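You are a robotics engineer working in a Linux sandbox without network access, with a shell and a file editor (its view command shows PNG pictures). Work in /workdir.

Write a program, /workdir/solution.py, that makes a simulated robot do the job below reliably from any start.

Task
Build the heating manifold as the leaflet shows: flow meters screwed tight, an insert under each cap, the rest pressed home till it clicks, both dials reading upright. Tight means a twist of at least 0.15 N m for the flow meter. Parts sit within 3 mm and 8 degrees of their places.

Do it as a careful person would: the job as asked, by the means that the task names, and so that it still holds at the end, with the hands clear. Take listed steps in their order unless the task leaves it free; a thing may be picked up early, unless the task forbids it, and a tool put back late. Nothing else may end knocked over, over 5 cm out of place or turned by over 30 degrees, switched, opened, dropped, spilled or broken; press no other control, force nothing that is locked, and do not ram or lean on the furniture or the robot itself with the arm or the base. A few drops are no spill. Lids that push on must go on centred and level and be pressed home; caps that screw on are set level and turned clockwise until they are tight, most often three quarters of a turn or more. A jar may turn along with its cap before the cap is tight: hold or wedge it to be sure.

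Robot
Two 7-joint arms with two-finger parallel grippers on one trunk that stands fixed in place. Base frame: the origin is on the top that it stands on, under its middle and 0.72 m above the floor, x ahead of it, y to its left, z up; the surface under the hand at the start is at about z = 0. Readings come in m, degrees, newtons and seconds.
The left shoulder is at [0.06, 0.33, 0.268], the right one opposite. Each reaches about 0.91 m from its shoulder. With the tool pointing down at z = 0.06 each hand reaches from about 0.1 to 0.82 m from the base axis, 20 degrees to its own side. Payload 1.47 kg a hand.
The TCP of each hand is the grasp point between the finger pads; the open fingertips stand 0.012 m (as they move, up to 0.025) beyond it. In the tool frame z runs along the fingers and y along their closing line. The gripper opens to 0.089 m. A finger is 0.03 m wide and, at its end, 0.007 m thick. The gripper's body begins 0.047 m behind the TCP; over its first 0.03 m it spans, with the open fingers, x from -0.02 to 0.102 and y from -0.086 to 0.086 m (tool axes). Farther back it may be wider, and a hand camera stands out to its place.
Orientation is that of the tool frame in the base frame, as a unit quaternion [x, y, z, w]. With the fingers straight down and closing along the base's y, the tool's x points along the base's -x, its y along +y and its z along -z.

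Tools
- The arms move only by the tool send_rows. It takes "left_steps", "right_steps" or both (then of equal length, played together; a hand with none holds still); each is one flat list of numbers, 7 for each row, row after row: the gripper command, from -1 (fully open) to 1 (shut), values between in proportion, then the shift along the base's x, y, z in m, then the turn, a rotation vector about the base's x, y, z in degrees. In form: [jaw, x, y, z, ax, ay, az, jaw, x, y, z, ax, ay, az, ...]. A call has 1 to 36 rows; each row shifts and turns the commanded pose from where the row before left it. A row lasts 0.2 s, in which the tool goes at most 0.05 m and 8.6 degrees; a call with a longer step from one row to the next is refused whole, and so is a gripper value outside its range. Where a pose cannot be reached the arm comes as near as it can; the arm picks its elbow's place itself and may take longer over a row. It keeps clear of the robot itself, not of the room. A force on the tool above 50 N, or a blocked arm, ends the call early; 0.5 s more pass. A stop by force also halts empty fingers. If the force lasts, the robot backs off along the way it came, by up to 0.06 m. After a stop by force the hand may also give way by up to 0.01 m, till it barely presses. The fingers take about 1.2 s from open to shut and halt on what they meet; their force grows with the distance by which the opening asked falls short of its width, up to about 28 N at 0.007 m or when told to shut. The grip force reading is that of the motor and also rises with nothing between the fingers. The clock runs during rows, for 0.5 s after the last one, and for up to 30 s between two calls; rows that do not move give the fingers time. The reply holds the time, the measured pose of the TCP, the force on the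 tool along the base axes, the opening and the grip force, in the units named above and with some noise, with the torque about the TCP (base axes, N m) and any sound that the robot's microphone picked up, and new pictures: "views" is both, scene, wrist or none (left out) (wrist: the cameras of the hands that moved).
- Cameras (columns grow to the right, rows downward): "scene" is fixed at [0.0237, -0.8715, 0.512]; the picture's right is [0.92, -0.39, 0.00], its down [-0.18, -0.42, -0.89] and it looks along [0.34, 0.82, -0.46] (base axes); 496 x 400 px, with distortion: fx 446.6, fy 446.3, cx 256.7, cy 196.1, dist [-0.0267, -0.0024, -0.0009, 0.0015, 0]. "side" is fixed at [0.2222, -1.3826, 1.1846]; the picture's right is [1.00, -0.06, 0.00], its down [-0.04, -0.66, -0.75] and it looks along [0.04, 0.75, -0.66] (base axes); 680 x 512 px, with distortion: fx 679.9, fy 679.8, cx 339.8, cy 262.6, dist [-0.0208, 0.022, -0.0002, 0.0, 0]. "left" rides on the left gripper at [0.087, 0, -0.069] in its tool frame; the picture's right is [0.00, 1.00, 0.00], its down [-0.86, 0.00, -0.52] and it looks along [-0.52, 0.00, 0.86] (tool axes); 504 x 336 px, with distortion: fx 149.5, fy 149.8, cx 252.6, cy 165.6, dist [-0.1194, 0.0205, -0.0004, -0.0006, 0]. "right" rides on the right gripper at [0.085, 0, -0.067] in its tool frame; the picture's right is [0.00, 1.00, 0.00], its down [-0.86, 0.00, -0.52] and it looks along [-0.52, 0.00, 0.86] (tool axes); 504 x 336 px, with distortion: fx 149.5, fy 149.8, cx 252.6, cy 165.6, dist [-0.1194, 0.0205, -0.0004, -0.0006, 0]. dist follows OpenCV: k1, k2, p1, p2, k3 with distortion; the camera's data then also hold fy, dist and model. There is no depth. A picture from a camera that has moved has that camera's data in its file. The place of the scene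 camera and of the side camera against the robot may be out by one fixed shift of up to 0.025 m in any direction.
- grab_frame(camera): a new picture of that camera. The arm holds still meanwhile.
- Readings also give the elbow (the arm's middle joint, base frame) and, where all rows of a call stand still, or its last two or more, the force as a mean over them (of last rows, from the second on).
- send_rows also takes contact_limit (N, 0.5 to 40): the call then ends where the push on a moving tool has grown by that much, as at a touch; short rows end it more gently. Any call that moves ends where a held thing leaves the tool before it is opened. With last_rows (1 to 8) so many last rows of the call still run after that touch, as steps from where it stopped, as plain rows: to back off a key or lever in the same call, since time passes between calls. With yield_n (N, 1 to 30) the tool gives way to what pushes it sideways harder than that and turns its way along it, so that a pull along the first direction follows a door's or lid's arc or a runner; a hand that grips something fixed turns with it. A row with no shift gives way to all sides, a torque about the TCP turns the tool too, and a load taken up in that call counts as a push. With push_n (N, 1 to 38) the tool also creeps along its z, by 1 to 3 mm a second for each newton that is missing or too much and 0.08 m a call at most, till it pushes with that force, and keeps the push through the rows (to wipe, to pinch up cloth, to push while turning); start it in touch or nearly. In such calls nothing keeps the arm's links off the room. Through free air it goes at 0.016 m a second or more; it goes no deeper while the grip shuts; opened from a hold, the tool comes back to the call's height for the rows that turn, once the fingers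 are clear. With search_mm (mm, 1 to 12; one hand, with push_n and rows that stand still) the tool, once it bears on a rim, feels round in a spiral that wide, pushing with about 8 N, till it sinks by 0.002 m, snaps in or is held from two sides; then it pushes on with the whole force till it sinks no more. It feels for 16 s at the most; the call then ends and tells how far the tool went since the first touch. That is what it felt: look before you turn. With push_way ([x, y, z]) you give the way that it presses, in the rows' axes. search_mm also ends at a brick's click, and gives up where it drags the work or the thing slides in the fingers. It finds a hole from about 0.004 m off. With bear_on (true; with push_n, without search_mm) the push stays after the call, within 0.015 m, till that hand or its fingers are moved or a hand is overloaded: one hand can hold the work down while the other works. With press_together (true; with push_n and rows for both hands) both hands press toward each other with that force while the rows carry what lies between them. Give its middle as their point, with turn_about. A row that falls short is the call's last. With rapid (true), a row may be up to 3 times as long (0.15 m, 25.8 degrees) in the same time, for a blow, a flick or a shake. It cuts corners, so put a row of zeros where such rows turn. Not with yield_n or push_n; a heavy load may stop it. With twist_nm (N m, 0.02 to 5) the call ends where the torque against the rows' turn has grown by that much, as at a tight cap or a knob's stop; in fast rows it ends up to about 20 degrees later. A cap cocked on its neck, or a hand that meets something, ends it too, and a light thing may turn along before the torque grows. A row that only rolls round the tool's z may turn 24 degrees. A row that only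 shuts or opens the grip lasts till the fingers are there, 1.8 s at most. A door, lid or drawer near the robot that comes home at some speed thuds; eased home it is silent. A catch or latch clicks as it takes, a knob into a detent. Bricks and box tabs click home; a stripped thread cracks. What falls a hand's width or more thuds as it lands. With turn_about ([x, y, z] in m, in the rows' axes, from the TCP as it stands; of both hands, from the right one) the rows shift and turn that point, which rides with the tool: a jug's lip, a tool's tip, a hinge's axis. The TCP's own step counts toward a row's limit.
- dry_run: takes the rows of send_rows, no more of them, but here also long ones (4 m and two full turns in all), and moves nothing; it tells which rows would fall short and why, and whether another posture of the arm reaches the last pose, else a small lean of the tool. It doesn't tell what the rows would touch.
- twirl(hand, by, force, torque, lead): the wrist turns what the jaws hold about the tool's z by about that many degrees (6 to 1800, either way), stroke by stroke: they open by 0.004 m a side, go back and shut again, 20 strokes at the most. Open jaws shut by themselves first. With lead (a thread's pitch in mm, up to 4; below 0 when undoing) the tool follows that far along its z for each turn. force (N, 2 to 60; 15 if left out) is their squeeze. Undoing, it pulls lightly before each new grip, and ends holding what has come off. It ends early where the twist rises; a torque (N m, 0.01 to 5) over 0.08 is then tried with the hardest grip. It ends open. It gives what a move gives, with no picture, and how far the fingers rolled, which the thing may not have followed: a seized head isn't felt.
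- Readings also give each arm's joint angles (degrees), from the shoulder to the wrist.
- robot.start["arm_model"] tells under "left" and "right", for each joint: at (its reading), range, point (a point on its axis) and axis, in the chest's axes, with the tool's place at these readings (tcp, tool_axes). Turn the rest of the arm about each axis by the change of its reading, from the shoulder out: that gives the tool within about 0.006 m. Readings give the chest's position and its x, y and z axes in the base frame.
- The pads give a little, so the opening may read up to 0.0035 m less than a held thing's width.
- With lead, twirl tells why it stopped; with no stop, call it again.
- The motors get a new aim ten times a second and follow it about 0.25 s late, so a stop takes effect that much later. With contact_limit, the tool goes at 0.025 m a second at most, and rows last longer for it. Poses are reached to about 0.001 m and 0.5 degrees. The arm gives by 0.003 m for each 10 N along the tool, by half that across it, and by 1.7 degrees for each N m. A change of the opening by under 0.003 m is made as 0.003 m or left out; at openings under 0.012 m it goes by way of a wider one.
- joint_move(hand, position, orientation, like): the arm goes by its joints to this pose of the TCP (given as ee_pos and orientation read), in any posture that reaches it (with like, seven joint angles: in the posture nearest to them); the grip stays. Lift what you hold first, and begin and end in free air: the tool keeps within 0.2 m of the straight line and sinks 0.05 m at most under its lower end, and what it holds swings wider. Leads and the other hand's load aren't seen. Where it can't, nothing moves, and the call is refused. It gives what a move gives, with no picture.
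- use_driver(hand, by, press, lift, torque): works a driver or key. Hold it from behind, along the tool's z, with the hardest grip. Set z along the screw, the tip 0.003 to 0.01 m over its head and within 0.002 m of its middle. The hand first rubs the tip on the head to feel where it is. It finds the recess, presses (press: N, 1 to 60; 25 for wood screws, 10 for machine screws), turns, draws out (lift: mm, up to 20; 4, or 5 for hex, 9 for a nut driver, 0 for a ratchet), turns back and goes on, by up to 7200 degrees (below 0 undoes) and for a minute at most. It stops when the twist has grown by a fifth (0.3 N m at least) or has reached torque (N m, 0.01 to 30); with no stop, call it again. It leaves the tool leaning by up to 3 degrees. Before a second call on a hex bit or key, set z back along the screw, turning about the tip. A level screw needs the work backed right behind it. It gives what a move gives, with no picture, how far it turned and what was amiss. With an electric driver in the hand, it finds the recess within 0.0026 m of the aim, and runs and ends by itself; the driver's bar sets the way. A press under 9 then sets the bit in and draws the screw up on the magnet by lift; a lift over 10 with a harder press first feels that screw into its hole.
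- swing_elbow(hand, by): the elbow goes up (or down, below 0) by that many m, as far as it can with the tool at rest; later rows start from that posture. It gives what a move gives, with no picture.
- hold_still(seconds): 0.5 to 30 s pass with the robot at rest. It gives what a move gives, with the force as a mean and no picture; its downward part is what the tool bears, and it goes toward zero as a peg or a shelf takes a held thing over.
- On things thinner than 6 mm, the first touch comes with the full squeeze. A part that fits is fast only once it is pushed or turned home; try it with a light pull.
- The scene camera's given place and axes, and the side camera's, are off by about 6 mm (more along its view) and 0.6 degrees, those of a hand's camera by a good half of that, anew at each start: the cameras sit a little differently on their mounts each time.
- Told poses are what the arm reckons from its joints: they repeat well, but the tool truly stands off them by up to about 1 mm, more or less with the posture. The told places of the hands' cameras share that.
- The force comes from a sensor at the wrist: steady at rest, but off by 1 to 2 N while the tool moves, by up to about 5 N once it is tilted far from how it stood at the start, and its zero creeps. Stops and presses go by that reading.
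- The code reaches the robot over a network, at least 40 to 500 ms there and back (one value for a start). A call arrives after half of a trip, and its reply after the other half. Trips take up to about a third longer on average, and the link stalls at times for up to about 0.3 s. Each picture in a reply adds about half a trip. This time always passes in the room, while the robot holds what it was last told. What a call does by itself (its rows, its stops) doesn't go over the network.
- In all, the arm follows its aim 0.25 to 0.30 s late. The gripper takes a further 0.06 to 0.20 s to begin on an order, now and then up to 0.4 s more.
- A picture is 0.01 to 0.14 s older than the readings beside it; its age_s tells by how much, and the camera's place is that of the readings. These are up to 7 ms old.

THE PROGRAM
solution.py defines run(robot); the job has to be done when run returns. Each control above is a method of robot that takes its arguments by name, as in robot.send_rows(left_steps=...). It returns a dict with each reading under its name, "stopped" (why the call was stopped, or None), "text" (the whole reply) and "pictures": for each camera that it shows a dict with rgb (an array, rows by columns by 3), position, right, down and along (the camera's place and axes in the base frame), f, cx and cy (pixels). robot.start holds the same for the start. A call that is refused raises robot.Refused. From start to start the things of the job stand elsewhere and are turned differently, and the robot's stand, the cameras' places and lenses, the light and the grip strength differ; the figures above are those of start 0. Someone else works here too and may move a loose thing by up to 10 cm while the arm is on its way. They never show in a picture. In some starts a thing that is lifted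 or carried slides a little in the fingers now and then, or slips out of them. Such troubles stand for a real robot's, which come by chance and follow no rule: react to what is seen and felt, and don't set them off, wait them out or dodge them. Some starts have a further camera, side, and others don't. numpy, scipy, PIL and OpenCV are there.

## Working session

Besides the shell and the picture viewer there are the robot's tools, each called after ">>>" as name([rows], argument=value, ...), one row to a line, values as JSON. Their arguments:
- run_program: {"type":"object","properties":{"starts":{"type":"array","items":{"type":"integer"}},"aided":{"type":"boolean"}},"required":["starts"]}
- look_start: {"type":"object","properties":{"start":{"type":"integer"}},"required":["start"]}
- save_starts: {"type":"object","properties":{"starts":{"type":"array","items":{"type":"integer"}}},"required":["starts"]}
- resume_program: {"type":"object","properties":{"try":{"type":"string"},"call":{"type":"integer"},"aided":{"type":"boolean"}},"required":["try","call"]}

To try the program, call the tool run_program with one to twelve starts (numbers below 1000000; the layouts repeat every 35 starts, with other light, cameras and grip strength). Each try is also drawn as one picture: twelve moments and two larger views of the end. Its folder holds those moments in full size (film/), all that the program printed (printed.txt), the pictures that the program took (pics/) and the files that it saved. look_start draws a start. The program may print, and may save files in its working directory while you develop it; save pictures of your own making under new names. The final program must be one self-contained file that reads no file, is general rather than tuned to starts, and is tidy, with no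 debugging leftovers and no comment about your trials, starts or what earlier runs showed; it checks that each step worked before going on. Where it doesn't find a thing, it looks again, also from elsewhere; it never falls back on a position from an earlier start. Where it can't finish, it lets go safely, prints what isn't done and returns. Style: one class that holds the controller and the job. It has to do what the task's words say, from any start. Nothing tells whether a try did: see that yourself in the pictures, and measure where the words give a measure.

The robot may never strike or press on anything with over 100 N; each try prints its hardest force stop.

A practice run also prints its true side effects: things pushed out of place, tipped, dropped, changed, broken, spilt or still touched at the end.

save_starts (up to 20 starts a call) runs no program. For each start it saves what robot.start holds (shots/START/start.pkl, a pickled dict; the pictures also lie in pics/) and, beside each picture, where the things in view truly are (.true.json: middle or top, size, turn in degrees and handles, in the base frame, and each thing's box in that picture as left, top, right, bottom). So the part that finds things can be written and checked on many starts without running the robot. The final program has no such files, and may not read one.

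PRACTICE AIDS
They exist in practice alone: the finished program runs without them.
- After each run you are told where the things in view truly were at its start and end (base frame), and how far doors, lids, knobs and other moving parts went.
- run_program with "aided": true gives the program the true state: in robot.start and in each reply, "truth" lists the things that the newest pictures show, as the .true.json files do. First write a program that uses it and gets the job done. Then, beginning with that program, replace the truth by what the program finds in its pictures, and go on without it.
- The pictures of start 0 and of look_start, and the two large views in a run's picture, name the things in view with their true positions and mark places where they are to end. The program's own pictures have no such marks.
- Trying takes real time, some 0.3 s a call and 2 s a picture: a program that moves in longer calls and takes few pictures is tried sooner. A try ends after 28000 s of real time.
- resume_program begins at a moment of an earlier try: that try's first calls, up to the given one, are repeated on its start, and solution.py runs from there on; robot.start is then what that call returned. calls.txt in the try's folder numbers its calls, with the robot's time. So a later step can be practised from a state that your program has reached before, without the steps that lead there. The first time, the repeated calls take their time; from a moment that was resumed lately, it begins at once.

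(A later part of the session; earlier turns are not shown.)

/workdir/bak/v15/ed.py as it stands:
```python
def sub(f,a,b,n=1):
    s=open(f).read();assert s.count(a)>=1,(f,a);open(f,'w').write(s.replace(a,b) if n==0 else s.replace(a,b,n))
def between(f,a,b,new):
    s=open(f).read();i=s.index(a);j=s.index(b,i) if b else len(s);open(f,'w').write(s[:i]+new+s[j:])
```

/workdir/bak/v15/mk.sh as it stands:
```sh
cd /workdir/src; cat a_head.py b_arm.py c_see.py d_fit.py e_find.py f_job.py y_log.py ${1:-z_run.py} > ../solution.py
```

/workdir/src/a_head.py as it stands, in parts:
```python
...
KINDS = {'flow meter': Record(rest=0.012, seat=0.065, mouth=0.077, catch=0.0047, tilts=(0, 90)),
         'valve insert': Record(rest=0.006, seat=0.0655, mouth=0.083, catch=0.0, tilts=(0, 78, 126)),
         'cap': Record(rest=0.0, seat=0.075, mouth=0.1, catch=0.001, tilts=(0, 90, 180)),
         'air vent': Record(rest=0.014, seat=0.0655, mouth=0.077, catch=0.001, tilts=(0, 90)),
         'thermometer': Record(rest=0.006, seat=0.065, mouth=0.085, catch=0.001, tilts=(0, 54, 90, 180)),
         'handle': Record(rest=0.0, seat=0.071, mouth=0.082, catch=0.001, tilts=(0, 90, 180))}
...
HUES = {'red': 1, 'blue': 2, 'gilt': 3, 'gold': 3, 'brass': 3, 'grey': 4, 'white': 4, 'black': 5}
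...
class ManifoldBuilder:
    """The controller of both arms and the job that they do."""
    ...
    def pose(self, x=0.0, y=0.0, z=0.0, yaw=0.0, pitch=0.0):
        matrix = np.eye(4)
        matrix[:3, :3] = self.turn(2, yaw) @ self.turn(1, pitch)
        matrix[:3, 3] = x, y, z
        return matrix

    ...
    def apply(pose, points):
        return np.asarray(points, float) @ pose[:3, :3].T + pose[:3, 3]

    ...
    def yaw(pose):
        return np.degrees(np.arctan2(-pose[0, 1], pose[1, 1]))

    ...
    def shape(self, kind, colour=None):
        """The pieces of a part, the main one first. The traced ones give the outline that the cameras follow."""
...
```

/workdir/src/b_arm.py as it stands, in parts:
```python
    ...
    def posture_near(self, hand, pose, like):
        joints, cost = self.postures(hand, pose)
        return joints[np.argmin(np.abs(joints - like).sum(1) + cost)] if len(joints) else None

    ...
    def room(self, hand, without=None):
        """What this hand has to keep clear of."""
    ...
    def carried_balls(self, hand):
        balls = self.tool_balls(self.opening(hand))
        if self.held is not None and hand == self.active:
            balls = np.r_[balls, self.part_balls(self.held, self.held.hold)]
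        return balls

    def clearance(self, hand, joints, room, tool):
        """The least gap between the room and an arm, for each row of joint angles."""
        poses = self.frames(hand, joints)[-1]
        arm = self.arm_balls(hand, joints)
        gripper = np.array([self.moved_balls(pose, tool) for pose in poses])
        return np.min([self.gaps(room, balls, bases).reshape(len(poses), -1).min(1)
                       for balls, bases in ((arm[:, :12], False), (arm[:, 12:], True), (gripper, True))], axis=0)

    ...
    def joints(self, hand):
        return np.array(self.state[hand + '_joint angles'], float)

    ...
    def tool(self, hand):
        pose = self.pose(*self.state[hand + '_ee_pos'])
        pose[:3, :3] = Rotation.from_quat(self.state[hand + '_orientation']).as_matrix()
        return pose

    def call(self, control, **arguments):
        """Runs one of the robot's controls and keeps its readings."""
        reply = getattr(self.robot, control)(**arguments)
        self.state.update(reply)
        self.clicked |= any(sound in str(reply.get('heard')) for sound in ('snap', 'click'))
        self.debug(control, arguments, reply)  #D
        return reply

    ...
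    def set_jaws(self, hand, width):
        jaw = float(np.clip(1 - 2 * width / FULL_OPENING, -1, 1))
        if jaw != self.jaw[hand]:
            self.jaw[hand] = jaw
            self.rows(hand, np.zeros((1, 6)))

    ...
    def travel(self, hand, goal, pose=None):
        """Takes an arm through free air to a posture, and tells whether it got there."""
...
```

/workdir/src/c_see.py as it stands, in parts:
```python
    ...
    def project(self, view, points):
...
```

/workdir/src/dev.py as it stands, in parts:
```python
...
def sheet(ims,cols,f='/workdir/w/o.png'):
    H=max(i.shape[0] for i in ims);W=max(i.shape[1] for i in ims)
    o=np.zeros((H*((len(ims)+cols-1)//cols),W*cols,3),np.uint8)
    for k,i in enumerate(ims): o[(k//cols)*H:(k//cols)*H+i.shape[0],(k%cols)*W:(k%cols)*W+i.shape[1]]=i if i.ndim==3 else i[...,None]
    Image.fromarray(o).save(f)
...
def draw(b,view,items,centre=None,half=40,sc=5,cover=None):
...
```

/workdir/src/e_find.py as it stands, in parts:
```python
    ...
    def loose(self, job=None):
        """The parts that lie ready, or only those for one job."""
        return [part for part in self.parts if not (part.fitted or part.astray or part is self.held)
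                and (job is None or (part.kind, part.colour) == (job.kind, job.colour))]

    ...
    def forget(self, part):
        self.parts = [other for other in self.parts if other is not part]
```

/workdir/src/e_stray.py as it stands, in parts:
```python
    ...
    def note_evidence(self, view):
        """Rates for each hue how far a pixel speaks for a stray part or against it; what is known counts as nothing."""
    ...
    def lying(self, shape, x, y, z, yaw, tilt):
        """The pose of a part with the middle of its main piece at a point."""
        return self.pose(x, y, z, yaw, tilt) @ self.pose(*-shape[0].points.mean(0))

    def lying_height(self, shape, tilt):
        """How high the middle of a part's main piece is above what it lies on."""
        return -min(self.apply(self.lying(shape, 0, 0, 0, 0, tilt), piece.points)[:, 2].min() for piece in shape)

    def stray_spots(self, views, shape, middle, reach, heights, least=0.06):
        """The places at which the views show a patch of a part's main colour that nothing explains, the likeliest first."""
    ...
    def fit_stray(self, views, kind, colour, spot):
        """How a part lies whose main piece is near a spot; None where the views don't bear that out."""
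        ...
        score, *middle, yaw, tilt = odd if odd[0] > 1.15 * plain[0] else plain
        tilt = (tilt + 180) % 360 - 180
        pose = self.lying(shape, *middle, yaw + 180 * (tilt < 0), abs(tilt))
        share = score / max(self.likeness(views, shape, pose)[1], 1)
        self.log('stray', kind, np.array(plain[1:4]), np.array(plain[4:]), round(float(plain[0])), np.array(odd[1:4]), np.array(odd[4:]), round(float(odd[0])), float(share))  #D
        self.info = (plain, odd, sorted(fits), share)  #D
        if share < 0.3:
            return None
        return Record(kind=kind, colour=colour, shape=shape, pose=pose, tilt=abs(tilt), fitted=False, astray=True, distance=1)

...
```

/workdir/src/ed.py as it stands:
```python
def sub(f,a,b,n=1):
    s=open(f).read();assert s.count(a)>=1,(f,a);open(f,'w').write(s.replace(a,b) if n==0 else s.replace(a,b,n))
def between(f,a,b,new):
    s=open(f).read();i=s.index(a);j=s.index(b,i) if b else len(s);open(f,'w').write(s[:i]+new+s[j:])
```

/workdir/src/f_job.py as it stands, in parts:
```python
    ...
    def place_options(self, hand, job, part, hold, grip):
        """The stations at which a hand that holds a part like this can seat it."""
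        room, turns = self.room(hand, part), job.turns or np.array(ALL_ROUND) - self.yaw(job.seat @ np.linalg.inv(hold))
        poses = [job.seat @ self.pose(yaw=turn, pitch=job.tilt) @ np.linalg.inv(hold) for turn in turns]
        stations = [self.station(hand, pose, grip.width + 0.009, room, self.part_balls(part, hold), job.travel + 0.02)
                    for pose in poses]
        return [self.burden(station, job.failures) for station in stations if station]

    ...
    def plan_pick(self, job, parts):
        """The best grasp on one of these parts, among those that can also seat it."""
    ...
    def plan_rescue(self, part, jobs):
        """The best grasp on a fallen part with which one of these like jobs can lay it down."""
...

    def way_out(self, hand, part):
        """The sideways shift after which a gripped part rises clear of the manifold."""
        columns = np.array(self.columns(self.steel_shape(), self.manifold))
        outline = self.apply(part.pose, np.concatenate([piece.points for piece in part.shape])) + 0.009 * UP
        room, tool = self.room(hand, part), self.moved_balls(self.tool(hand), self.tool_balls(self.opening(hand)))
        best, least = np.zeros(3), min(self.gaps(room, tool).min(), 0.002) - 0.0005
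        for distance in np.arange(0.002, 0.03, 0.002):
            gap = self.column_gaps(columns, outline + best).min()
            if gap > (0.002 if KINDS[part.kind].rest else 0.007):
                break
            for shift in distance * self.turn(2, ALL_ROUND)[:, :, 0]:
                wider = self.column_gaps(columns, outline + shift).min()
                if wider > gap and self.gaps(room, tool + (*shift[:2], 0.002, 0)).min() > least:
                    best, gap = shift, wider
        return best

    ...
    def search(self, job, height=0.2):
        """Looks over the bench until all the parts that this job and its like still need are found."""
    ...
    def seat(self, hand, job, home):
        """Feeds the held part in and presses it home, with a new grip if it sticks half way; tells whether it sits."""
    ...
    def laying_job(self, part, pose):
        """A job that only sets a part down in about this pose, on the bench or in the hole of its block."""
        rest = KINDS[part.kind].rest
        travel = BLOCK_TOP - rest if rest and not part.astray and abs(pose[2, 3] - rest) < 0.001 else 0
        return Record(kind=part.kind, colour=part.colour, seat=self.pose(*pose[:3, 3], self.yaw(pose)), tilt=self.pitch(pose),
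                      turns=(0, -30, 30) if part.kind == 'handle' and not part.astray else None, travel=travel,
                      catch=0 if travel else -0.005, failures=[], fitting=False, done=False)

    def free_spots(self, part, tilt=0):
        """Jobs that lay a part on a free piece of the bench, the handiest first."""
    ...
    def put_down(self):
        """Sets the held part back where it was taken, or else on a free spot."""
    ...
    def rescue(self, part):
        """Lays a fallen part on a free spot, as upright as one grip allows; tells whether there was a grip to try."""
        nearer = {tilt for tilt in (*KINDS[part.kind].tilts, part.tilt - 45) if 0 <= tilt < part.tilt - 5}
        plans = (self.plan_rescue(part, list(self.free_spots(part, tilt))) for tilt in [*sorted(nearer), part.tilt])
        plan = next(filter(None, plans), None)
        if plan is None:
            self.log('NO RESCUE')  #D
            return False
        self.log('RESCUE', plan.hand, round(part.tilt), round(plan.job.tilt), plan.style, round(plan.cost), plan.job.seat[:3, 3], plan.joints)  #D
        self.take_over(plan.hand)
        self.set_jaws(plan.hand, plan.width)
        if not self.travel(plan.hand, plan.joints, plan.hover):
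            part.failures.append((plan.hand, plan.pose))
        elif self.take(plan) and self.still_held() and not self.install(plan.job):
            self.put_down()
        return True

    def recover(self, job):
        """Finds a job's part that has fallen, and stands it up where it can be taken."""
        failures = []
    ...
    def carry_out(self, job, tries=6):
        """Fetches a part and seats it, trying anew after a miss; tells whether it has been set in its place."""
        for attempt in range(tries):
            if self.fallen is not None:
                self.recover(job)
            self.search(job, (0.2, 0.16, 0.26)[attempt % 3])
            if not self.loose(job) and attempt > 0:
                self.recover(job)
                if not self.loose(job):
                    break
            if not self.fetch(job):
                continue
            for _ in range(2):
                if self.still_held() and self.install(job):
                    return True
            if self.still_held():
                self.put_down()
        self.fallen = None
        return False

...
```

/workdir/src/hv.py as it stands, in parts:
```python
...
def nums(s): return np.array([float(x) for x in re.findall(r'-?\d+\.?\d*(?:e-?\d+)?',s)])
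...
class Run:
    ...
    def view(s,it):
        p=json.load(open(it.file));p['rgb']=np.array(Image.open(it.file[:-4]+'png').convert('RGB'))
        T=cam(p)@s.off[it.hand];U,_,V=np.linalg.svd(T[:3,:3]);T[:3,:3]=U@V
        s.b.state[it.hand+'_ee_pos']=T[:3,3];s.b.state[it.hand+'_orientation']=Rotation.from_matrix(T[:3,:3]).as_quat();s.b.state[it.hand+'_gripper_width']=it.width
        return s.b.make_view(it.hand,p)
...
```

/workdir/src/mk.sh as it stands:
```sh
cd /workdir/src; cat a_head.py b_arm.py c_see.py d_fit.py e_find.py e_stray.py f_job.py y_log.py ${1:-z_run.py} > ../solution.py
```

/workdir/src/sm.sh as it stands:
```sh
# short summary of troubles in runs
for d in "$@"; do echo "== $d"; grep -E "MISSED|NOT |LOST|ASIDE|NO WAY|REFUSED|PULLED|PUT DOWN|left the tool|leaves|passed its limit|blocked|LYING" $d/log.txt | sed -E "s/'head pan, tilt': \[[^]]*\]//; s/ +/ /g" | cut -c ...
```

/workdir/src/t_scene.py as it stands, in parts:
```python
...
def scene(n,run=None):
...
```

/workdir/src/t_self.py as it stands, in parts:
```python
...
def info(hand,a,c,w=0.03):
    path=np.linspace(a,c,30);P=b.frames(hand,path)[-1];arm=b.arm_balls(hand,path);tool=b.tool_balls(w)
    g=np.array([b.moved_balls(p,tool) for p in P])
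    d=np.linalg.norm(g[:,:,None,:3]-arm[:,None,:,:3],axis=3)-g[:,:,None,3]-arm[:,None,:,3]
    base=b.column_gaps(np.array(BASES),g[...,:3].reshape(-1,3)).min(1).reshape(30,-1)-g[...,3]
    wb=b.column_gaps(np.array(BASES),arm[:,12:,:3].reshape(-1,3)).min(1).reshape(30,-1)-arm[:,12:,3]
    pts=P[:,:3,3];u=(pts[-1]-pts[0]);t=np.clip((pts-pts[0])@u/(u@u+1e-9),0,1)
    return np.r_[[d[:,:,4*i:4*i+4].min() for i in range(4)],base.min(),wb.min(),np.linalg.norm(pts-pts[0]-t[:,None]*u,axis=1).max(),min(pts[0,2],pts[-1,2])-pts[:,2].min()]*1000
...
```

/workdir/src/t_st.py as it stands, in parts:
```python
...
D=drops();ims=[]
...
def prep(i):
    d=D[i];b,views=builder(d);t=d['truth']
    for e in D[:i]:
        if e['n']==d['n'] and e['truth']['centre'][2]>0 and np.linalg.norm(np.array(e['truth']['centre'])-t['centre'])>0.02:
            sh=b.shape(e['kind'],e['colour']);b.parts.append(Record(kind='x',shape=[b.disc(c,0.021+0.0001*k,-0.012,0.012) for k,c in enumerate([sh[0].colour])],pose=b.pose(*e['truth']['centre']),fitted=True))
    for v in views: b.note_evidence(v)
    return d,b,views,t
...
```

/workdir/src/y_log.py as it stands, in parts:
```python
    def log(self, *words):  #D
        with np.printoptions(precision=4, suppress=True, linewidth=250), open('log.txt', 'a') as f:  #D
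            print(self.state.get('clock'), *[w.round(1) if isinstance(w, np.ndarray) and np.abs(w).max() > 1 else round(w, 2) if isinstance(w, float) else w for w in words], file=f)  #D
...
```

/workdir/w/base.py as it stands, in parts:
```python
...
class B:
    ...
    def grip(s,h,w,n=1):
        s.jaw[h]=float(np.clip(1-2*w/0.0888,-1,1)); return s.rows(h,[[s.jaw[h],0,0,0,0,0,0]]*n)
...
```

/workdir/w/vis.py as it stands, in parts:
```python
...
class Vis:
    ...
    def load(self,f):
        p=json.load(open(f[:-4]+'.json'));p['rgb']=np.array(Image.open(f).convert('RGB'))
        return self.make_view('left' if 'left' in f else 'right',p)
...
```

```bash
cd /workdir/src; python - <<'EOF'
from ed import *
sub('e_stray.py',"tilt=abs(tilt), fitted=False, astray=True, distance=1)","tilt=abs(tilt) if abs(tilt) > 6 else 0, fitted=False,\n                      astray=True, view=None, distance=1)")
f='f_job.py'
sub(f,"""            if self.fallen is not None:
                self.recover(job)
            self.search(job, (0.2""","""            self.search(job, (0.2""")
sub(f,"""                self.put_down()
        self.fallen = None
        return False
""","""                self.put_down()
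            if self.fallen is not None:
                self.recover(job)
        return False
""")
EOF
sh mk.sh
cat > t_mk.py <<'EOF'
from t_st import *
out=[]
for i in range(len(D)):
    if D[i]['truth']['centre'][2]<0 or i in (30,35): continue
    d,b,views,t=prep(i);c=np.array(t['centre']);sh=b.shape(d['kind'],d['colour']);close=views[-2:]
    p=b.fit_stray(close,d['kind'],d['colour'],next(b.stray_spots(close,sh,c,0.04,np.arange(0.01,0.11,0.008))))
    out.append(dict(i=i,n=d['n'],kind=p.kind,colour=p.colour,pose=p.pose,tilt=p.tilt,leaflet=d['leaflet'],left_edge=d['left_edge']))
pickle.dump(out,open('/workdir/w/strays.pkl','wb'))
EOF
python t_mk.py
cat > t_res.py <<'EOF'
from t_scene import *
S=pickle.load(open('/workdir/w/strays.pkl','rb'))
def setup(s):
    r,b=scene(s['n']%35);b.leaflet,b.left_edge=s['leaflet'],s['left_edge']
    for job in b.jobs: job.seat=b.manifold@job.seat
    same=[k for k,j in enumerate(b.jobs) if (j.kind,j.colour)==(s['kind'],s['colour'])];k=same[s['i']%len(same)]
    for j in b.jobs[:k+1]:
        p=b.loose(j)[0];p.fitted=True;p.pose=j.seat
    b.forget(p);b.active='left'
    part=Record(kind=s['kind'],colour=s['colour'],shape=b.shape(s['kind'],s['colour']),pose=s['pose'],tilt=s['tilt'],fitted=False,astray=True,failures=[])
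    b.parts.append(part);return b,part,b.jobs[k]
if __name__=='__main__':
  idx=[int(a) for a in sys.argv[1:]]
  for s in S:
    if idx and s['i'] not in idx: continue
    b,part,job=setup(s);t0=time.time();out=[]
    for step in range(5):
        if part.tilt==0 and (p:=b.plan_pick(job,[part])): out.append(f'OK({p.cost:.0f})');break
        nearer={tilt for tilt in (*KINDS[part.kind].tilts,part.tilt-45) if 0<=tilt<part.tilt-5}
        plan=next(filter(None,(b.plan_rescue(part,list(b.free_spots(part,tilt))) for tilt in [*sorted(nearer),part.tilt])),None)
        if plan is None: out.append('NONE');break
        o=min(b.place_options(plan.hand,plan.job,part,plan.hold,plan.grip),key=lambda o:o.cost+0.05*np.linalg.norm(o.joints-plan.joints))
        y,l,of,dp=plan.style;out.append(f'{plan.hand[0]}{y}/{l}/{of*1000:.0f}/{dp*1000:.0f}>{plan.job.tilt:.0f}({plan.cost:.0f})')
        P=o.pose@plan.hold;tilt=min(KINDS[part.kind].tilts,key=lambda t:abs(t-plan.job.tilt+1))
        part.tilt=tilt;part.pose=b.lying(part.shape,*b.apply(P,part.shape[0].points.mean(0))[:2],b.lying_height(part.shape,tilt),b.yaw(P),tilt)
    print(s['i'],s['kind'][:5],round(s['tilt']),((s['pose']-b.manifold)[:2,3]*1000).round().astype(int),' '.join(out),f'{time.time()-t0:.0f}s',flush=True)
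EOF
(python t_res.py $(seq 0 2 51) > /tmp/a.txt 2>&1 & python t_res.py $(seq 1 2 51) > /tmp/b.txt 2>&1; wait); sort -n /tmp/a.txt /tmp/b.txt
```

```text
0 handl 90 [133 -28] NONE 2s
1 therm 180 [   0 -196] r180/-30/5/1>90(208) r0/45/0/8>-0(86) OK(60) 3s
2 air v 90 [  68 -402] r0/45/-5/4>-0(115) OK(51) 1s
3 air v 90 [  -3 -276] l75/0/0/8>90(-8) r0/60/-9/8>-0(123) OK(26) 3s
6 valve 78 [-289  126] l0/45/-9/4>-0(103) OK(64) 3s
7 valve 78 [  4 -13] NONE 4s
8 valve 78 [-208   12] r15/-15/0/4>78(31) r180/-15/0/4>-0(134) OK(62) 4s
9 flow  90 [  5 101] r225/0/9/8>90(73) r180/-30/5/4>-0(118) OK(52) 4s
10 flow  65 [ 14 282] l0/30/-5/8>-0(26) OK(31) 1s
11 flow  90 [ 42 167] NONE 4s
12 handl 180 [123 -81] l120/30/-9/1>180(229) l180/0/-9/1>135(80) r0/60/-9/1>-0(278) OK(64) 3s
13 therm 180 [ -42 -154] NONE 2s
14 air v 90 [ 123 -156] l105/0/0/8>90(-7) l0/0/0/8>45(-3) OK(29) 3s
15 air v 90 [ 120 -149] l285/-15/-5/4>90(57) r180/-30/5/4>-0(219) OK(28) 4s
16 cap 180 [-179 -169] r180/-30/0/1>90(161) l180/-30/0/4>-0(135) OK(62) 3s
17 cap 0 [ -73 -207] OK(33) 0s
18 cap 90 [-155 -166] l180/-15/0/8>45(37) OK(33) 1s
19 valve 78 [ 37 243] NONE 3s
20 valve 78 [ -8 310] l180/-30/5/1>-0(121) OK(69) 3s
21 valve 78 [ 27 142] r180/0/0/1>33(91) OK(51) 3s
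22 flow  0 [ 67 230] OK(27) 0s
23 flow  90 [-170  329] l0/-15/0/4>90(101) l0/15/0/4>45(50) OK(99) 4s
24 flow  90 [ 11 309] l300/0/-5/8>90(200) l180/0/5/8>45(91) OK(102) 3s
25 handl 90 [-20 244] l45/0/-9/4>90(92) l0/60/-9/1>-0(206) OK(61) 3s
26 therm 54 [36 37] NONE 6s
27 air v 90 [  56 -223] l105/0/0/8>90(3) r180/-30/0/1>-0(167) OK(31) 3s
28 air v 90 [   8 -209] l90/0/0/8>90(-7) r180/-30/0/1>-0(167) OK(30) 3s
29 cap 180 [-179  -57] l180/-30/0/4>90(114) l180/-30/0/4>-0(130) OK(35) 3s
31 cap 90 [-149 -143] l0/0/0/8>45(2) OK(57) 3s
32 cap 180 [  -5 -192] l180/-30/5/4>90(208) l0/15/0/8>45(-15) OK(31) 2s
33 valve 78 [-202  314] l270/-15/-9/1>78(147) l0/45/-9/4>-0(98) OK(51) 7s
34 valve 78 [-57 133] NONE 4s
36 flow  90 [ -8 161] l240/0/0/8>90(60) l180/-15/-9/1>-0(191) OK(28) 3s
37 flow  90 [-33 521] l0/0/0/8>45(7) OK(28) 2s
38 flow  90 [-35 214] l180/0/0/8>45(13) OK(28) 1s
39 handl 0 [  48 -270] OK(92) 0s
40 therm 0 [ 16 -59] NONE 8s
41 air v 90 [  96 -234] r0/60/-9/8>-0(102) OK(53) 2s
42 air v 90 [ 305 -523] r180/-15/-9/1>-0(186) OK(51) 2s
43 cap 90 [11 37] NONE 6s
44 cap 0 [-276   12] OK(114) 4s
45 cap 180 [-188 -433] r180/-30/0/1>90(122) r180/-30/0/1>-0(139) OK(58) 3s
46 valve 78 [-53 156] NONE 4s
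47 valve 0 [ 27 442] OK(76) 2s
48 valve 0 [ -5 302] OK(46) 1s
49 flow  90 [117 407] l330/0/0/8>90(37) l0/60/-9/8>-0(142) OK(104) 3s
50 flow  90 [150 362] l0/45/-9/1>-0(152) OK(105) 1s
51 flow  90 [ 69 324] l0/60/-9/4>-0(132) OK(104) 1s
```

```bash
cd /workdir/src; python - <<'EOF'
from ed import *
f='f_job.py'
sub(f,"""        nearer = {tilt for tilt in (*KINDS[part.kind].tilts, part.tilt - 45) if 0 <= tilt < part.tilt - 5}
        plans = (self.plan_rescue(part, list(self.free_spots(part, tilt))) for tilt in [*sorted(nearer), part.tilt])
        plan = next(filter(None, plans), None)
""","""        plan = self.plan_next_rescue(part)
""")
sub(f,"    def way_out(",'''    def plan_next_rescue(self, part):
        """The plan that lays a fallen part on a free spot as upright as one grip allows."""
        # A part without a stem rights itself from a tilt near one in which it can lie.
        slants = (0,) if KINDS[part.kind].rest else (0, 25, 45)
        tilts = [rest + slant for rest in KINDS[part.kind].tilts if rest < part.tilt - 20 for slant in slants[:2 + rest // 90]]
        return next(filter(None, (self.plan_rescue(part, list(self.free_spots(part, tilt))) for tilt in tilts + [part.tilt])), None)

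    def way_out(''')
between('t_res.py',"        nearer={","        if plan is None","        plan=b.plan_next_rescue(part)\n")
sub('t_res.py',"abs(t-plan.job.tilt+1)","abs(t-plan.job.tilt+1)")
EOF
sh mk.sh; cat > t_head.py <<'EOF'
from t_res import *
for i in map(int,sys.argv[1:]):
    s=[s for s in S if s['i']==i][0];b,part,job=setup(s)
    for j in list(b.free_spots(part,part.tilt))[:2]:
        p0=part.pose;o=[]
        for yaw in range(0,360,30):
            part.pose=b.lying(part.shape,*j.seat[:2,3],b.lying_height(part.shape,part.tilt),yaw,part.tilt)
            p=b.plan_rescue(part,list(b.free_spots(part,0)));o.append(f'{p.hand[0]}{p.cost:.0f}' if p else '-')
        part.pose=p0;print(i,part.kind[:5],j.seat[:2,3].round(2),' '.join(o),flush=True)
EOF
(python t_head.py 3 8 25 > /tmp/a.txt 2>&1 & python t_head.py 38 31 26 > /tmp/b.txt 2>&1; wait); cat /tmp/a.txt /tmp/b.txt
```

```text
3 air v [ 0.35 -0.37] r106 r103 r109 r113 l117 l122 l153 r122 r111 r107 r100 r107
3 air v [ 0.37 -0.47] r104 r95 r97 r110 r116 r141 r115 r120 r101 r95 r99 r103
8 valve [ 0.36 -0.37] r98 r101 r97 r98 l103 r122 - - r118 r106 r98 r100
8 valve [0.2  0.49] l109 l106 l105 l111 l112 l108 l116 l149 l149 r129 r109 l102
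25 handl [0.35 0.55] l194 l216 l201 l191 l193 - - - - - - -
25 handl [0.31 0.65] l188 l200 - - - l193 - - - l245 l202 l189
38 flow  [0.34 0.55] l102 l107 l108 l100 l101 l120 l139 - - l205 - l112
38 flow  [0.3  0.65] l97 l105 l105 l108 l110 l108 l120 l119 l118 l124 l110 l100
31 cap [ 0.21 -0.07] l120 l151 - - l109 - - l156 r252 l133 r157 l146
31 cap [0.35 0.55] l110 l113 l114 l107 l108 l125 l145 l206 - - - l118
26 therm [0.34 0.55] l-10 l-11 l-11 l-12 l-8 l-5 l-1 l-7 l-1 l-4 l-6 l-10
26 therm [ 0.2  -0.07] l-10 r-9 l-1 r-2 r-9 l-1 l-3 l-5 l-6 l-11 l-12 l-11
```

```bash
cd /workdir/src; python - <<'EOF'
from ed import *
f='f_job.py'
sub(f,"turns=(0, -30, 30) if part.kind == 'handle' and not part.astray else None, travel=travel,","turns=(0, -30, 30) if part.kind == 'handle' or pose[2, 2] < 0.98 else None, travel=travel,")
EOF
cat > z_slip.py <<'EOF'

def run(robot):
    b=ManifoldBuilder(robot);rng=np.random.default_rng(int(abs(robot.start['pictures']['left']['rgb'].sum())%100000)+SEED)
    chosen={int(rng.choice(g)) for g in ((0,1,2,3),(4,5,6,7),(8,9,10,11),(12,13),(14,15),(16,17))}
    carry=b.carry
    def slipping(hand,job):
        k=[i for i,j in enumerate(b.jobs) if j is job]
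        if not k or k[0] not in chosen: return carry(hand,job)
        chosen.remove(k[0]);part=b.held;T=b.tool(hand)
        options=b.place_options(hand,job,part,part.hold,part.grip);H=min(options,key=lambda o:o.cost).hover
        for n in range(12):
            s=rng.uniform(0,1);P=T.copy();P[:3,3]+=s*(H[:3,3]-T[:3,3]);P[2,3]+=0.01*n
            P[:3,:3]=Rotation.from_rotvec(rng.normal(0,4,3),degrees=True).as_matrix()@P[:3,:3]
            q=b.posture_near(hand,P,b.joints(hand))
            if q is not None and b.clearance(hand,q,b.room(hand),b.carried_balls(hand))[0]>0.01 and b.travel(hand,q,P): break
        b.log('SLIP',job.kind,job.colour,round(s,2),b.tool(hand)[:3,3])
        b.set_jaws(hand,part.grip.width+0.006);b.call('hold_still',seconds=2);b.set_jaws(hand,0)
        return None,None
    b.carry=slipping;b.run()
SEED=0
EOF
sh mk.sh z_slip.py; python -c "import sys;sys.path.insert(0,'/workdir');import solution"; sed -i 's/LYING/LYING|REGRIP|SLIP|FOUND|RESCUE/' sm.sh
```

```text
(no output)
```

>>> run_program(starts=[0,3,13,26], aided=true)

```text
start 0: the program ran to its end; ended at 3082 s after 1313 calls; force stops 0; side effects: none; picture: runs/018_start0/film.png
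truly, at the start (base frame, m): valve insert middle [0.213, 0.435, 0.024], turned -80.0 degrees; valve insert middle [0.222, 0.381, 0.024], turned -80.0 degrees; valve insert middle [0.232, 0.327, 0.024], turned -80.0 degrees; valve insert middle [0.242, 0.273, 0.024], turned -80.0 degrees; flow meter middle [0.272, 0.446, 0.044], turned -80.0 degrees; blue valve cap middle [0.121, -0.211, 0.015], turned -55.0 degrees; flow meter middle [0.281, 0.392, 0.044], turned -80.0 degrees; blue valve cap middle [0.168, -0.277, 0.015], turned -72.0 degrees; flow meter middle [0.291, 0.338, 0.044], turned -80.0 degrees; blue valve cap middle [0.373, -0.331, 0.015], turned -66.0 degrees; flow meter middle [0.301, 0.284, 0.044], turned -80.0 degrees; blue valve cap middle [0.318, -0.218, 0.015], turned -97.0 degrees; air vent middle [0.355, -0.408, 0.043], turned -92.0 degrees; red thermometer middle [0.293, -0.406, 0.023], turned -92.0 degrees; red handle middle [0.446, -0.265, 0.01], turned -82.0 degrees; air vent middle [0.353, -0.48, 0.043], turned -92.0 degrees
truly, at the end (base frame, m): valve insert middle [0.366, 0.037, 0.011], turned 34.0 degrees; valve insert middle [0.258, -0.015, 0.083], turned -125.0 degrees; valve insert middle [0.258, -0.07, 0.083], turned -95.0 degrees; valve insert middle [0.258, -0.125, 0.083], turned -110.0 degrees; flow meter middle [0.388, -0.07, 0.097], turned 177.0 degrees; blue valve cap middle [0.258, -0.015, 0.09], turned -43.0 degrees; flow meter middle [0.388, -0.015, 0.097], turned -135.0 degrees; blue valve cap middle [0.168, -0.277, 0.015], turned -72.0 degrees; flow meter middle [0.388, 0.04, 0.097], turned 56.0 degrees; blue valve cap middle [0.258, -0.125, 0.09], turned 6.0 degrees; flow meter middle [0.388, -0.125, 0.097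], turned -135.0 degrees; blue valve cap middle [0.258, -0.07, 0.09], turned 100.0 degrees; air vent middle [0.315, -0.109, 0.015], turned -13.0 degrees; red thermometer middle [0.388, 0.102, 0.082], turned -89.0 degrees; red handle middle [0.388, 0.165, 0.081], turned -90.0 degrees; air vent middle [0.388, -0.188, 0.094], turned -45.0 degrees
Not done: valve insert on the near bar, port 4
Not done: cap on the near bar, port 4
Not done: air vent on the near bar
Not done: handle on the near bar

start 3: the program ran to its end; ended at 3128 s after 1629 calls; force stops 0; side effects: none; picture: runs/018_start3/film.png
truly, at the start (base frame, m): valve insert middle [0.175, 0.675, 0.024], turned -83.0 degrees; valve insert middle [0.181, 0.621, 0.024], turned -83.0 degrees; valve insert middle [0.188, 0.566, 0.024], turned -83.0 degrees; valve insert middle [0.194, 0.511, 0.024], turned -83.0 degrees; flow meter middle [0.234, 0.682, 0.044], turned -83.0 degrees; blue valve cap middle [0.174, -0.057, 0.015], turned -57.0 degrees; flow meter middle [0.241, 0.628, 0.044], turned -83.0 degrees; blue valve cap middle [0.191, 0.038, 0.015], turned -61.0 degrees; flow meter middle [0.247, 0.573, 0.044], turned -83.0 degrees; blue valve cap middle [0.31, -0.096, 0.015], turned -94.0 degrees; flow meter middle [0.254, 0.519, 0.044], turned -83.0 degrees; blue valve cap middle [0.285, -0.011, 0.015], turned -88.0 degrees; air vent middle [0.335, -0.173, 0.043], turned -99.0 degrees; red thermometer middle [0.274, -0.163, 0.023], turned -99.0 degrees; red handle middle [0.358, -0.036, 0.01], turned -78.0 degrees; air vent middle [0.323, -0.244, 0.043], turned -99.0 degrees
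truly, at the end (base frame, m): valve insert middle [0.144, 0.352, 0.011], turned -140.0 degrees; valve insert middle [0.258, 0.125, 0.083], turned 172.0 degrees; valve insert middle [0.258, 0.18, 0.083], turned 171.0 degrees; flow meter middle [0.388, 0.235, 0.097], turned -155.0 degrees; blue valve cap middle [0.174, -0.057, 0.015], turned -57.0 degrees; flow meter middle [0.388, 0.18, 0.097], turned -173.0 degrees; blue valve cap middle [0.258, 0.18, 0.09], turned -106.0 degrees; flow meter middle [0.388, 0.125, 0.097], turned 126.0 degrees; blue valve cap middle [0.258, 0.235, 0.09], turned -77.0 degrees; flow meter middle [0.388, 0.29, 0.097], turned -109.0 degrees; blue valve cap middle [0.258, 0.125, 0.09], turned -73.0 degrees; air vent middle [0.388, 0.062, 0.094], turned -69.0 degrees; red thermometer middle [0.335, 0.129, 0.017], turned -113.0 degrees; red handle middle [0.388, 0.415, 0.081], turned -90.0 degrees; air vent middle [0.315, -0.044, 0.014], turned -59.0 degrees; blue thermometer middle [0.258, 0.352, 0.082], turned -90.0 degrees
Not done: valve insert on the near bar, port 4
Not done: cap on the near bar, port 4
Not done: air vent on the near bar
Not done: thermometer on the far bar
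Not done: handle on the near bar

start 13: the program ran to its end; ended at 3338 s after 1873 calls; force stops 0; side effects: none; picture: runs/018_start13/film.png
truly, at the start (base frame, m): valve insert middle [0.19, 0.669, 0.024], turned -124.0 degrees; valve insert middle [0.16, 0.624, 0.024], turned -124.0 degrees; valve insert middle [0.129, 0.578, 0.024], turned -124.0 degrees; valve insert middle [0.098, 0.532, 0.024], turned -124.0 degrees; flow meter middle [0.24, 0.636, 0.044], turned -124.0 degrees; blue valve cap middle [0.168, 0.135, 0.015], turned -94.0 degrees; flow meter middle [0.209, 0.59, 0.044], turned -124.0 degrees; blue valve cap middle [0.305, 0.148, 0.015], turned -89.0 degrees; flow meter middle [0.179, 0.545, 0.044], turned -124.0 degrees; blue valve cap middle [0.384, -0.023, 0.015], turned -89.0 degrees; flow meter middle [0.148, 0.499, 0.044], turned -124.0 degrees; blue valve cap middle [0.176, 0.069, 0.015], turned -53.0 degrees; air vent middle [0.297, -0.052, 0.043], turned -74.0 degrees; red thermometer middle [0.237, -0.069, 0.023], turned -74.0 degrees; red handle middle [0.366, 0.093, 0.01], turned -105.0 degrees; air vent middle [0.317, -0.121, 0.043], turned -74.0 degrees
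truly, at the end (base frame, m): valve insert middle [0.258, 0.225, 0.083], turned 146.0 degrees; valve insert middle [0.258, 0.28, 0.083], turned 146.0 degrees; valve insert middle [0.029, 0.4, 0.01], turned -78.0 degrees; valve insert middle [0.258, 0.335, 0.083], turned 176.0 degrees; flow meter middle [0.388, 0.225, 0.097], turned 142.0 degrees; blue valve cap middle [0.258, 0.28, 0.09], turned -109.0 degrees; flow meter middle [0.291, 0.391, 0.014], turned 144.0 degrees; blue valve cap middle [0.258, 0.335, 0.09], turned -134.0 degrees; flow meter middle [0.388, 0.28, 0.097], turned 164.0 degrees; blue valve cap middle [0.258, 0.225, 0.09], turned -46.0 degrees; flow meter middle [0.388, 0.335, 0.097], turned 44.0 degrees; blue valve cap middle [0.197, 0.231, 0.015], turned 51.0 degrees; air vent middle [0.388, 0.162, 0.094], turned -73.0 degrees; red thermometer middle [0.388, 0.452, 0.082], turned -90.0 degrees; red handle middle [0.388, 0.515, 0.081], turned -90.0 degrees; air vent middle [0.404, 0.027, 0.029], turned 79.0 degrees
Not done: flow meter on the far bar, port 4
Not done: valve insert on the near bar, port 4
Not done: cap on the near bar, port 4
Not done: air vent on the near bar
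Not done: handle on the near bar

start 26: the program ran to its end; ended at 3024 s after 1517 calls; force stops 0; side effects: none; picture: runs/018_start26/film.png
truly, at the start (base frame, m): valve insert middle [0.227, 0.21, 0.024], turned -127.0 degrees; valve insert middle [0.194, 0.166, 0.024], turned -127.0 degrees; valve insert middle [0.161, 0.122, 0.024], turned -127.0 degrees; valve insert middle [0.128, 0.078, 0.024], turned -127.0 degrees; flow meter middle [0.275, 0.175, 0.044], turned -127.0 degrees; blue valve cap middle [0.15, -0.408, 0.015], turned -60.0 degrees; flow meter middle [0.242, 0.13, 0.044], turned -127.0 degrees; blue valve cap middle [0.212, -0.358, 0.015], turned -79.0 degrees; flow meter middle [0.209, 0.086, 0.044], turned -127.0 degrees; blue valve cap middle [0.362, -0.39, 0.015], turned -85.0 degrees; flow meter middle [0.176, 0.042, 0.044], turned -127.0 degrees; blue valve cap middle [0.253, -0.426, 0.015], turned -81.0 degrees; air vent middle [0.276, -0.546, 0.043], turned -84.0 degrees; red thermometer middle [0.214, -0.552, 0.023], turned -84.0 degrees; red handle middle [0.364, -0.488, 0.01], turned -87.0 degrees; air vent middle [0.283, -0.617, 0.043], turned -84.0 degrees
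truly, at the end (base frame, m): 
Not done: cap on the near bar, port 4
Not done: air vent on the near bar
Not done: handle on the near bar
```

```bash
cd /workdir/runs; cat > ../src/rs.sh <<'EOF'
# short story of the recoveries in runs
for d in "$@"; do echo "== $d"; grep -E "SLIP|TRUTH|FOUND|RESCUE|MISSED|NOT |PUT DOWN|NO WAY|REGRIP|stray|left the tool|blocked" $d/log.txt | python3 -c "
import sys,re
out=[]
for l in sys.stdin:
    l=re.sub(r'\s+',' ',l).strip();t=l.split(' ');k=t[1]
    if k=='SLIP': out.append('\n'+t[0]+' '+' '.join(t[2:4])[:9]+' '+re.search(r' (\d\.\d+) \[',l).group(1))
    elif k=='TRUTH': pass
    elif k=='stray': out.append('s'+t[-1])
    elif k=='truth': out.append('[true '+t[-1]+' e'+str(round(max(abs(float(x)) for x in re.search(r'\[(.*?)\]',l).group(1).split())))+']')
    elif k=='RESCUE': out.append(t[2][0]+t[3]+'>'+t[4])
    else: out.append(' '.join(t[1:3]) if k in('NO','NOT','PUT') else k[:9])
print(' '.join(out))
"; done
EOF
sh ../src/rs.sh 018_*
```

```text
== 018_start0

337.4 flow mete 0.12 s0.12 s0.42 [true 33 e17] s0.6 [true 90 e1] r90>0 s0.5 [true 0 e1] 
984.5 valve ins 0.99 s0.4 [true 78 e2] NO RESCUE s0.0 s-0.17 s-0.08 NOT FOUND 
1569.6 cap blue 0.23 s0.6 [true 180 e1] l180>90 s0.88 [true 90 e1] r90>0 s0.84 [true 0 e2] MISSED 
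1786.5 air vent 1.0 s0.09 s-0.27 s-0.08 s-0.09 s-0.42 joint_mov s0.35 [true 90 e277] NO RESCUE MISSED s0.61 [true 90 e2] NO RESCUE 
2077.3 thermomet 0.14 s0.74 [true 54 e3] l54>0 s0.75 [true 0 e2] 
2306.9 handle bl 0.45 s0.83 [true 0 e214] NO RESCUE s0.08 s0.21 s0.37 [true 0 e191] NO RESCUE s0.04 s0.09 s0.01 s0.0 s-0.04 NOT FOUND s0.41 [true 90 e288] NO RESCUE
== 018_start13

169.1 flow mete 0.49 s0.73 [true 93 e0] NO RESCUE NOT FOUND 
795.2 valve ins 0.92 s1.04 [true 79 e2] l78>78 NO WAY s-0.08 s-0.02 s-0.07 s1.39 [true 79 e0] l78>78 NO WAY s0.78 [true 79 e3] NO RESCUE s-0.64 s-0.67 s-0.89 s-0.1 s-0.15 s-0.17 s-0.04 s0.06 NOT FOUND 
1352.3 cap blue 0.22 s0.66 [true 180 e2] 
1459.8 air vent 0.82 s0.71 [true 90 e2] r90>0 s0.61 [true 0 e6] l161>90 s0.77 [true 90 e2] r90>0 s0.68 [true 0 e9] l155>90 s0.55 [true 90 e2] l90>0 s0.6 [true 0 e8] r165>90 s0.7 [true 90 e1] l90>0 s0.55 [true 0 e4] r164>90 s0.59 [true 90 e2] r90>0 s0.68 [true 0 e4] l163>90 s0.72 [true 90 e2] r90>0 s0.67 [true 0 e7] l157>90 s0.58 [true 90 e1] l90>0 s0.52 [true 0 e7] r153>90 s0.63 [true 90 e1] l90>0 s0.59 [true 0 e8] r162>90 
2133.1 thermomet 0.37 s0.77 [true 0 e372] 
2258.4 handle bl 0.66 s0.13 s0.59 [true 0 e136] NO RESCUE NOT FOUND s-0.81 s-0.86 s-0.02 s0.22 s-0.36 s0.05 s-0.17 s-0.0 NOT FOUND s0.55 [true 90 e1] r90>0 s0.65 [true 0 e8] l163>90 s0.65 [true 90 e1] l90>0 s0.62 [true 90 e1] r90>0 s0.66 [true 0 e8] l161>90 s0.75 [true 90 e2] r90>0 s0.67 [true 0 e6] r163>90 s0.56 [true 90 e1] l90>0 s0.44 [true 0 e291] NO RESCUE
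== 018_start26

386.6 flow mete 0.24 s0.55 [true 90 e0] r90>90 send_rows s0.6 [true 90 e1] l90>90 s0.64 [true 91 e1] l90>0 s0.47 [true 0 e0] 
662.9 valve ins 0.13 s0.67 [true 78 e4] r126>126 s0.75 [true 79 e1] l78>0 s0.66 [true 0 e1] 
1024.5 air vent 0.84 s0.69 [true 90 e2] r90>0 s0.74 [true 0 e10] r157>90 s0.73 [true 90 e1] r90>0 s0.62 [true 0 e9] r159>90 joint_mov PUT DOWN s0.77 [true 90 e2] r90>0 s0.71 [true 0 e10] r161>90 MISSED s0.66 [true 90 e1] r90>0 s0.73 [true 0 e10] r158>90 MISSED s0.6 [true 90 e1] r90>0 s0.63 [true 0 e6] r163>90 s0.78 [true 90 e2] r90>0 s0.56 [true 0 e8] r171>90 s0.74 [true 90 e2] r90>0 s0.73 [true 0 e10] r159>90 s0.77 [true 90 e2] r90>0 s0.6 [true 0 e10] r163>90 send_rows s0.71 [true 0 e574] 
1644.3 thermomet 0.83 s0.62 [true 0 e254] l180>180 s0.73 [true 0 e196] r180>90 s0.63 [true 0 e287] l90>0 s0.8 [true 0 e316] 
1861.4 handle bl 0.93 s0.75 [true 0 e71] NO RESCUE s0.28 s0.7 [true 0 e300] NO RESCUE 
2002.4 cap blue 0.08 s0.75 [true 180 e2] NO WAY NO WAY NO WAY NOT SEATED NOT SEATED PUT DOWN NO WAY NO WAY NO WAY NOT SEATED NOT SEATED PUT DOWN NOT SEATED NOT SEATED PUT DOWN NOT SEATED NOT SEATED PUT DOWN NOT SEATED NOT SEATED PUT DOWN s-0.7 s0.38 r158>90 MISSED s0.59 l172>90 MISSED s0.29 s0.68 l145>145 NO WAY s-0.93 s0.47 NO RESCUE s0.16 s0.08 s0.23 NOT FOUND
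== 018_start3

54.1 flow mete 0.46 s0.47 [true 90 e1] l90>90 s0.55 [true 90 e1] l90>0 s0.5 [true 0 e1] 
699.2 valve ins 0.52 s0.65 [true 78 e4] NO RESCUE s0.01 s-0.08 s-0.14 NOT FOUND 
1193.9 cap blue 0.44 s0.66 [true 180 e2] r180>90 s0.9 [true 90 e2] l90>25 s0.94 [true 0 e1] 
1365.4 air vent 0.13 s0.38 [true 0 e3] l169>90 s0.7 [true 90 e0] r90>0 s0.65 [true 0 e7] l163>90 s0.59 [true 90 e2] r90>0 s0.6 [true 0 e5] l162>90 s0.6 [true 90 e1] l90>0 s0.62 [true 0 e8] r155>90 s0.64 [true 90 e1] r90>0 MISSED MISSED MISSED MISSED 
1840.7 thermomet 0.56 s0.76 [true 0 e0] NO RESCUE s-0.0 NOT FOUND 
2118.9 handle bl 0.64 s1.35 [true 0 e96] NO RESCUE s1.03 [true 0 e125] NO RESCUE s-0.01 s0.0 NOT FOUND s0.52 [true 0 e5] r168>90 s0.54 [true 90 e1] l90>0 s0.6 [true 0 e8] l159>159 s0.67 [true 0 e5] l159>90 s0.53 [true 90 e275] NO RESCUE s0.06 s-0.01 s-0.1 NOT FOUND s0.33 [true 0 e165] NO RESCUE
```

```bash
cd /workdir/src; sh mk.sh; cat > t_sv.py <<'EOF'
"""t_sv.py RUN:clock ... : the views before a 'stray' line, refitted"""
from hv import *
R={};ims=[]
def case(arg):
    name,clock=arg.split(':');name=name.replace('_','_start')
    r=R.setdefault(name,None) or Run(name);R[name]=r;b=r.b;b.log=lambda *a:None
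    k=next(i for i,l in enumerate(r.lines) if l.split()[1]=='stray' and float(l.split()[0])>=float(clock));l=r.lines[k];t=float(l.split()[0])
    kind=l[l.index('stray')+6:l.index('[')].strip();spot=nums(l[l.index('['):l.index(']')])
    its=[it for it in r.items if it.clock<=t][-3:];colour=its[-1].job[1];colour=None if colour=='None' else colour
    views=[r.view(it) for it in its];b.parts=[]
    for job in b.jobs:
        if (job.kind,job.colour)==(kind,colour): break
        b.parts.append(Record(kind=job.kind,shape=b.shape(job.kind,job.colour),pose=b.manifold@job.seat,fitted=True))
    for v in views: b.note_evidence(v)
    return b,views,kind,colour,spot
if __name__=='__main__':
  for arg in sys.argv[1:]:
    b,views,kind,colour,spot=case(arg);sh=b.shape(kind,colour)
    spot=next(b.stray_spots(views,sh,spot,0.04,np.arange(0.01,0.11,0.008)));p=b.fit_stray(views,kind,colour,spot)
    print(arg,kind,spot.round(3),p and round(p.tilt),[(round(f[5]),round(float(f[0]))) for f in b.info[2]],'odd',np.round(b.info[1]).astype(int)[[5,0]],round(b.info[3],2))
    for v in views[1:]:
        ims.append(draw(b,v,[([Record(**{**vars(q),'traced':True}) for q in p.shape],p.pose)] if p else [],spot,half=36,sc=2.4));cv2.putText(ims[-1],arg,(2,12),0,.45,(255,255,0),1)
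        u=b.project(v,spot).astype(int);e=np.dstack([v.evidence[h] for h in (5,HUES[sh[0].colour],HUES[sh[0].colour])])
        ims.append(cv2.warpAffine((127+127*e).astype(np.uint8),np.float32([[2.4,0,-(u[0]-36)*2.4],[0,2.4,-(u[1]-36)*2.4]]),ims[-1].shape[:2]))
  sheet(ims,8)
EOF
python t_sv.py 018_13:1352 018_26:2002 018_13:1520 018_26:1080 018_3:1365 018_3:1470 018_0:2320 018_13:2290 018_26:1861 018_3:2119
```

```text
018_13:1352 cap [0.194 0.228 0.018] 0 [(180, 343), (90, 447), (0, 487)] odd [  5 494] 0.55
018_26:2002 cap [ 0.145 -0.405  0.026] None [(180, 120), (0, 247), (90, 286)] odd [ 67 311] 0.3Traceback (most recent call last):
  File "/workdir/src/t_sv.py", line 19, in <module>
    spot=next(b.stray_spots(views,sh,spot,0.04,np.arange(0.01,0.11,0.008)));p=b.fit_stray(views,kind,colour,spot)
StopIteration
```

View /workdir/w/o.png

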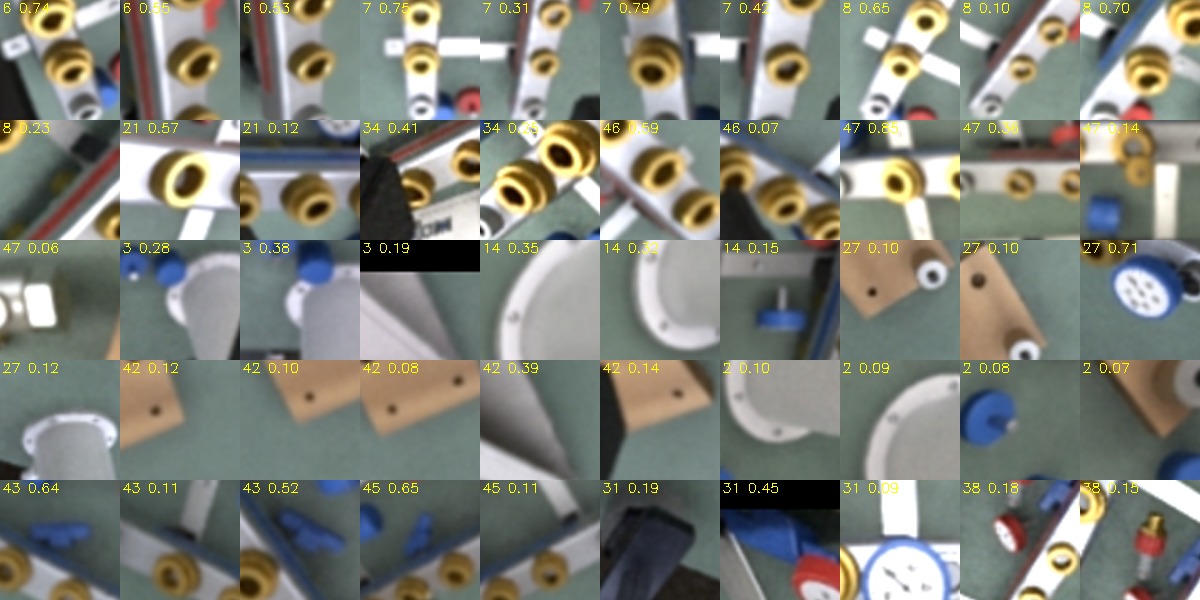

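```bash
cd /workdir/runs; for d in 018_*; do echo $d $(ls $d/pics/*.png | wc -l) $(grep -c " view " $d/log.txt); done; ls 018_start13/pics | tail -3; grep -A3 -B8 -m6 " stray air" 018_start13/log.txt | grep -v "    " | cut -c1-200 | head -30
```

```text
018_start0 433 429
018_start13 565 561
018_start26 405 401
018_start3 513 509
991_left.png
993_left.json
993_left.png
1466.2 TRUTH [('air vent', [0.388, 0.162, 0.094], 0), ('air vent', [0.287, 0.055, 0.015], 90)]
1467.6 view right
1467.6 patch [0.2907 0.0543 0.02  ] 0.75
1469.1 view right
1471.9 view right
1471.9 stray air vent [0.2897 0.053  0.014 ] [294.8  90. ] 1618 [0.2895 0.0536 0.0148] [295.4  95.4] 1655 0.71
1471.9 truth FOUND air vent err [ 1.8 -0.1 -1. ] yaw -155.2 23.0 tilt 90
--
1498.1 truth fitted air vent err [-0.4  0.9 -0.5] yaw 74.9 172.0 tilt 0
1499.9 view right
1499.9 patch [0.218 0.044 0.02 ] 0.7
1501.2 view right
1504.1 view right
1504.1 stray air vent [0.2243 0.046  0.0305] [334.8   0. ] 606 [0.2215 0.045  0.0334] [207.7 161.1] 1084 0.61
1504.1 truth FOUND air vent err [-1.9 -1.7  6.3] yaw -242.3 172.0 tilt 0
1504.1 RESCUE left 161 90 (0, 30, 0.005, 0.008) 72 [0.1931 0.0479 0.018 ] [ 78.7  -7.3  -0.  150.1 -37.4  52.9 133.5]
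--
1541.5 view left
1541.5 patch [0.2187 0.0366 0.02  ] 0.77
1542.9 view left
1545.7 view left
1545.7 stray air vent [0.2173 0.0368 0.014 ] [149.3  90. ] 1637 [0.2173 0.0369 0.014 ] [148.1  93.1] 1655 0.77
1545.7 truth FOUND air vent err [1.  1.7 0. ] yaw 59.3 -120.0 tilt 90
--
1573.5 truth fitted air vent err [-0.4 -0.1 -0.5] yaw 89.8 -33.0 tilt 0
1575.4 view right
1575.4 patch [0.2322 0.0519 0.02  ] 0.83
1576.7 view right
1579.5 view right
1579.5 stray air vent [0.226  0.0468 0.0305] [243.   0.] 821 [0.2285 0.0461 0.0361] [337.4 154.9] 1293 0.68
```

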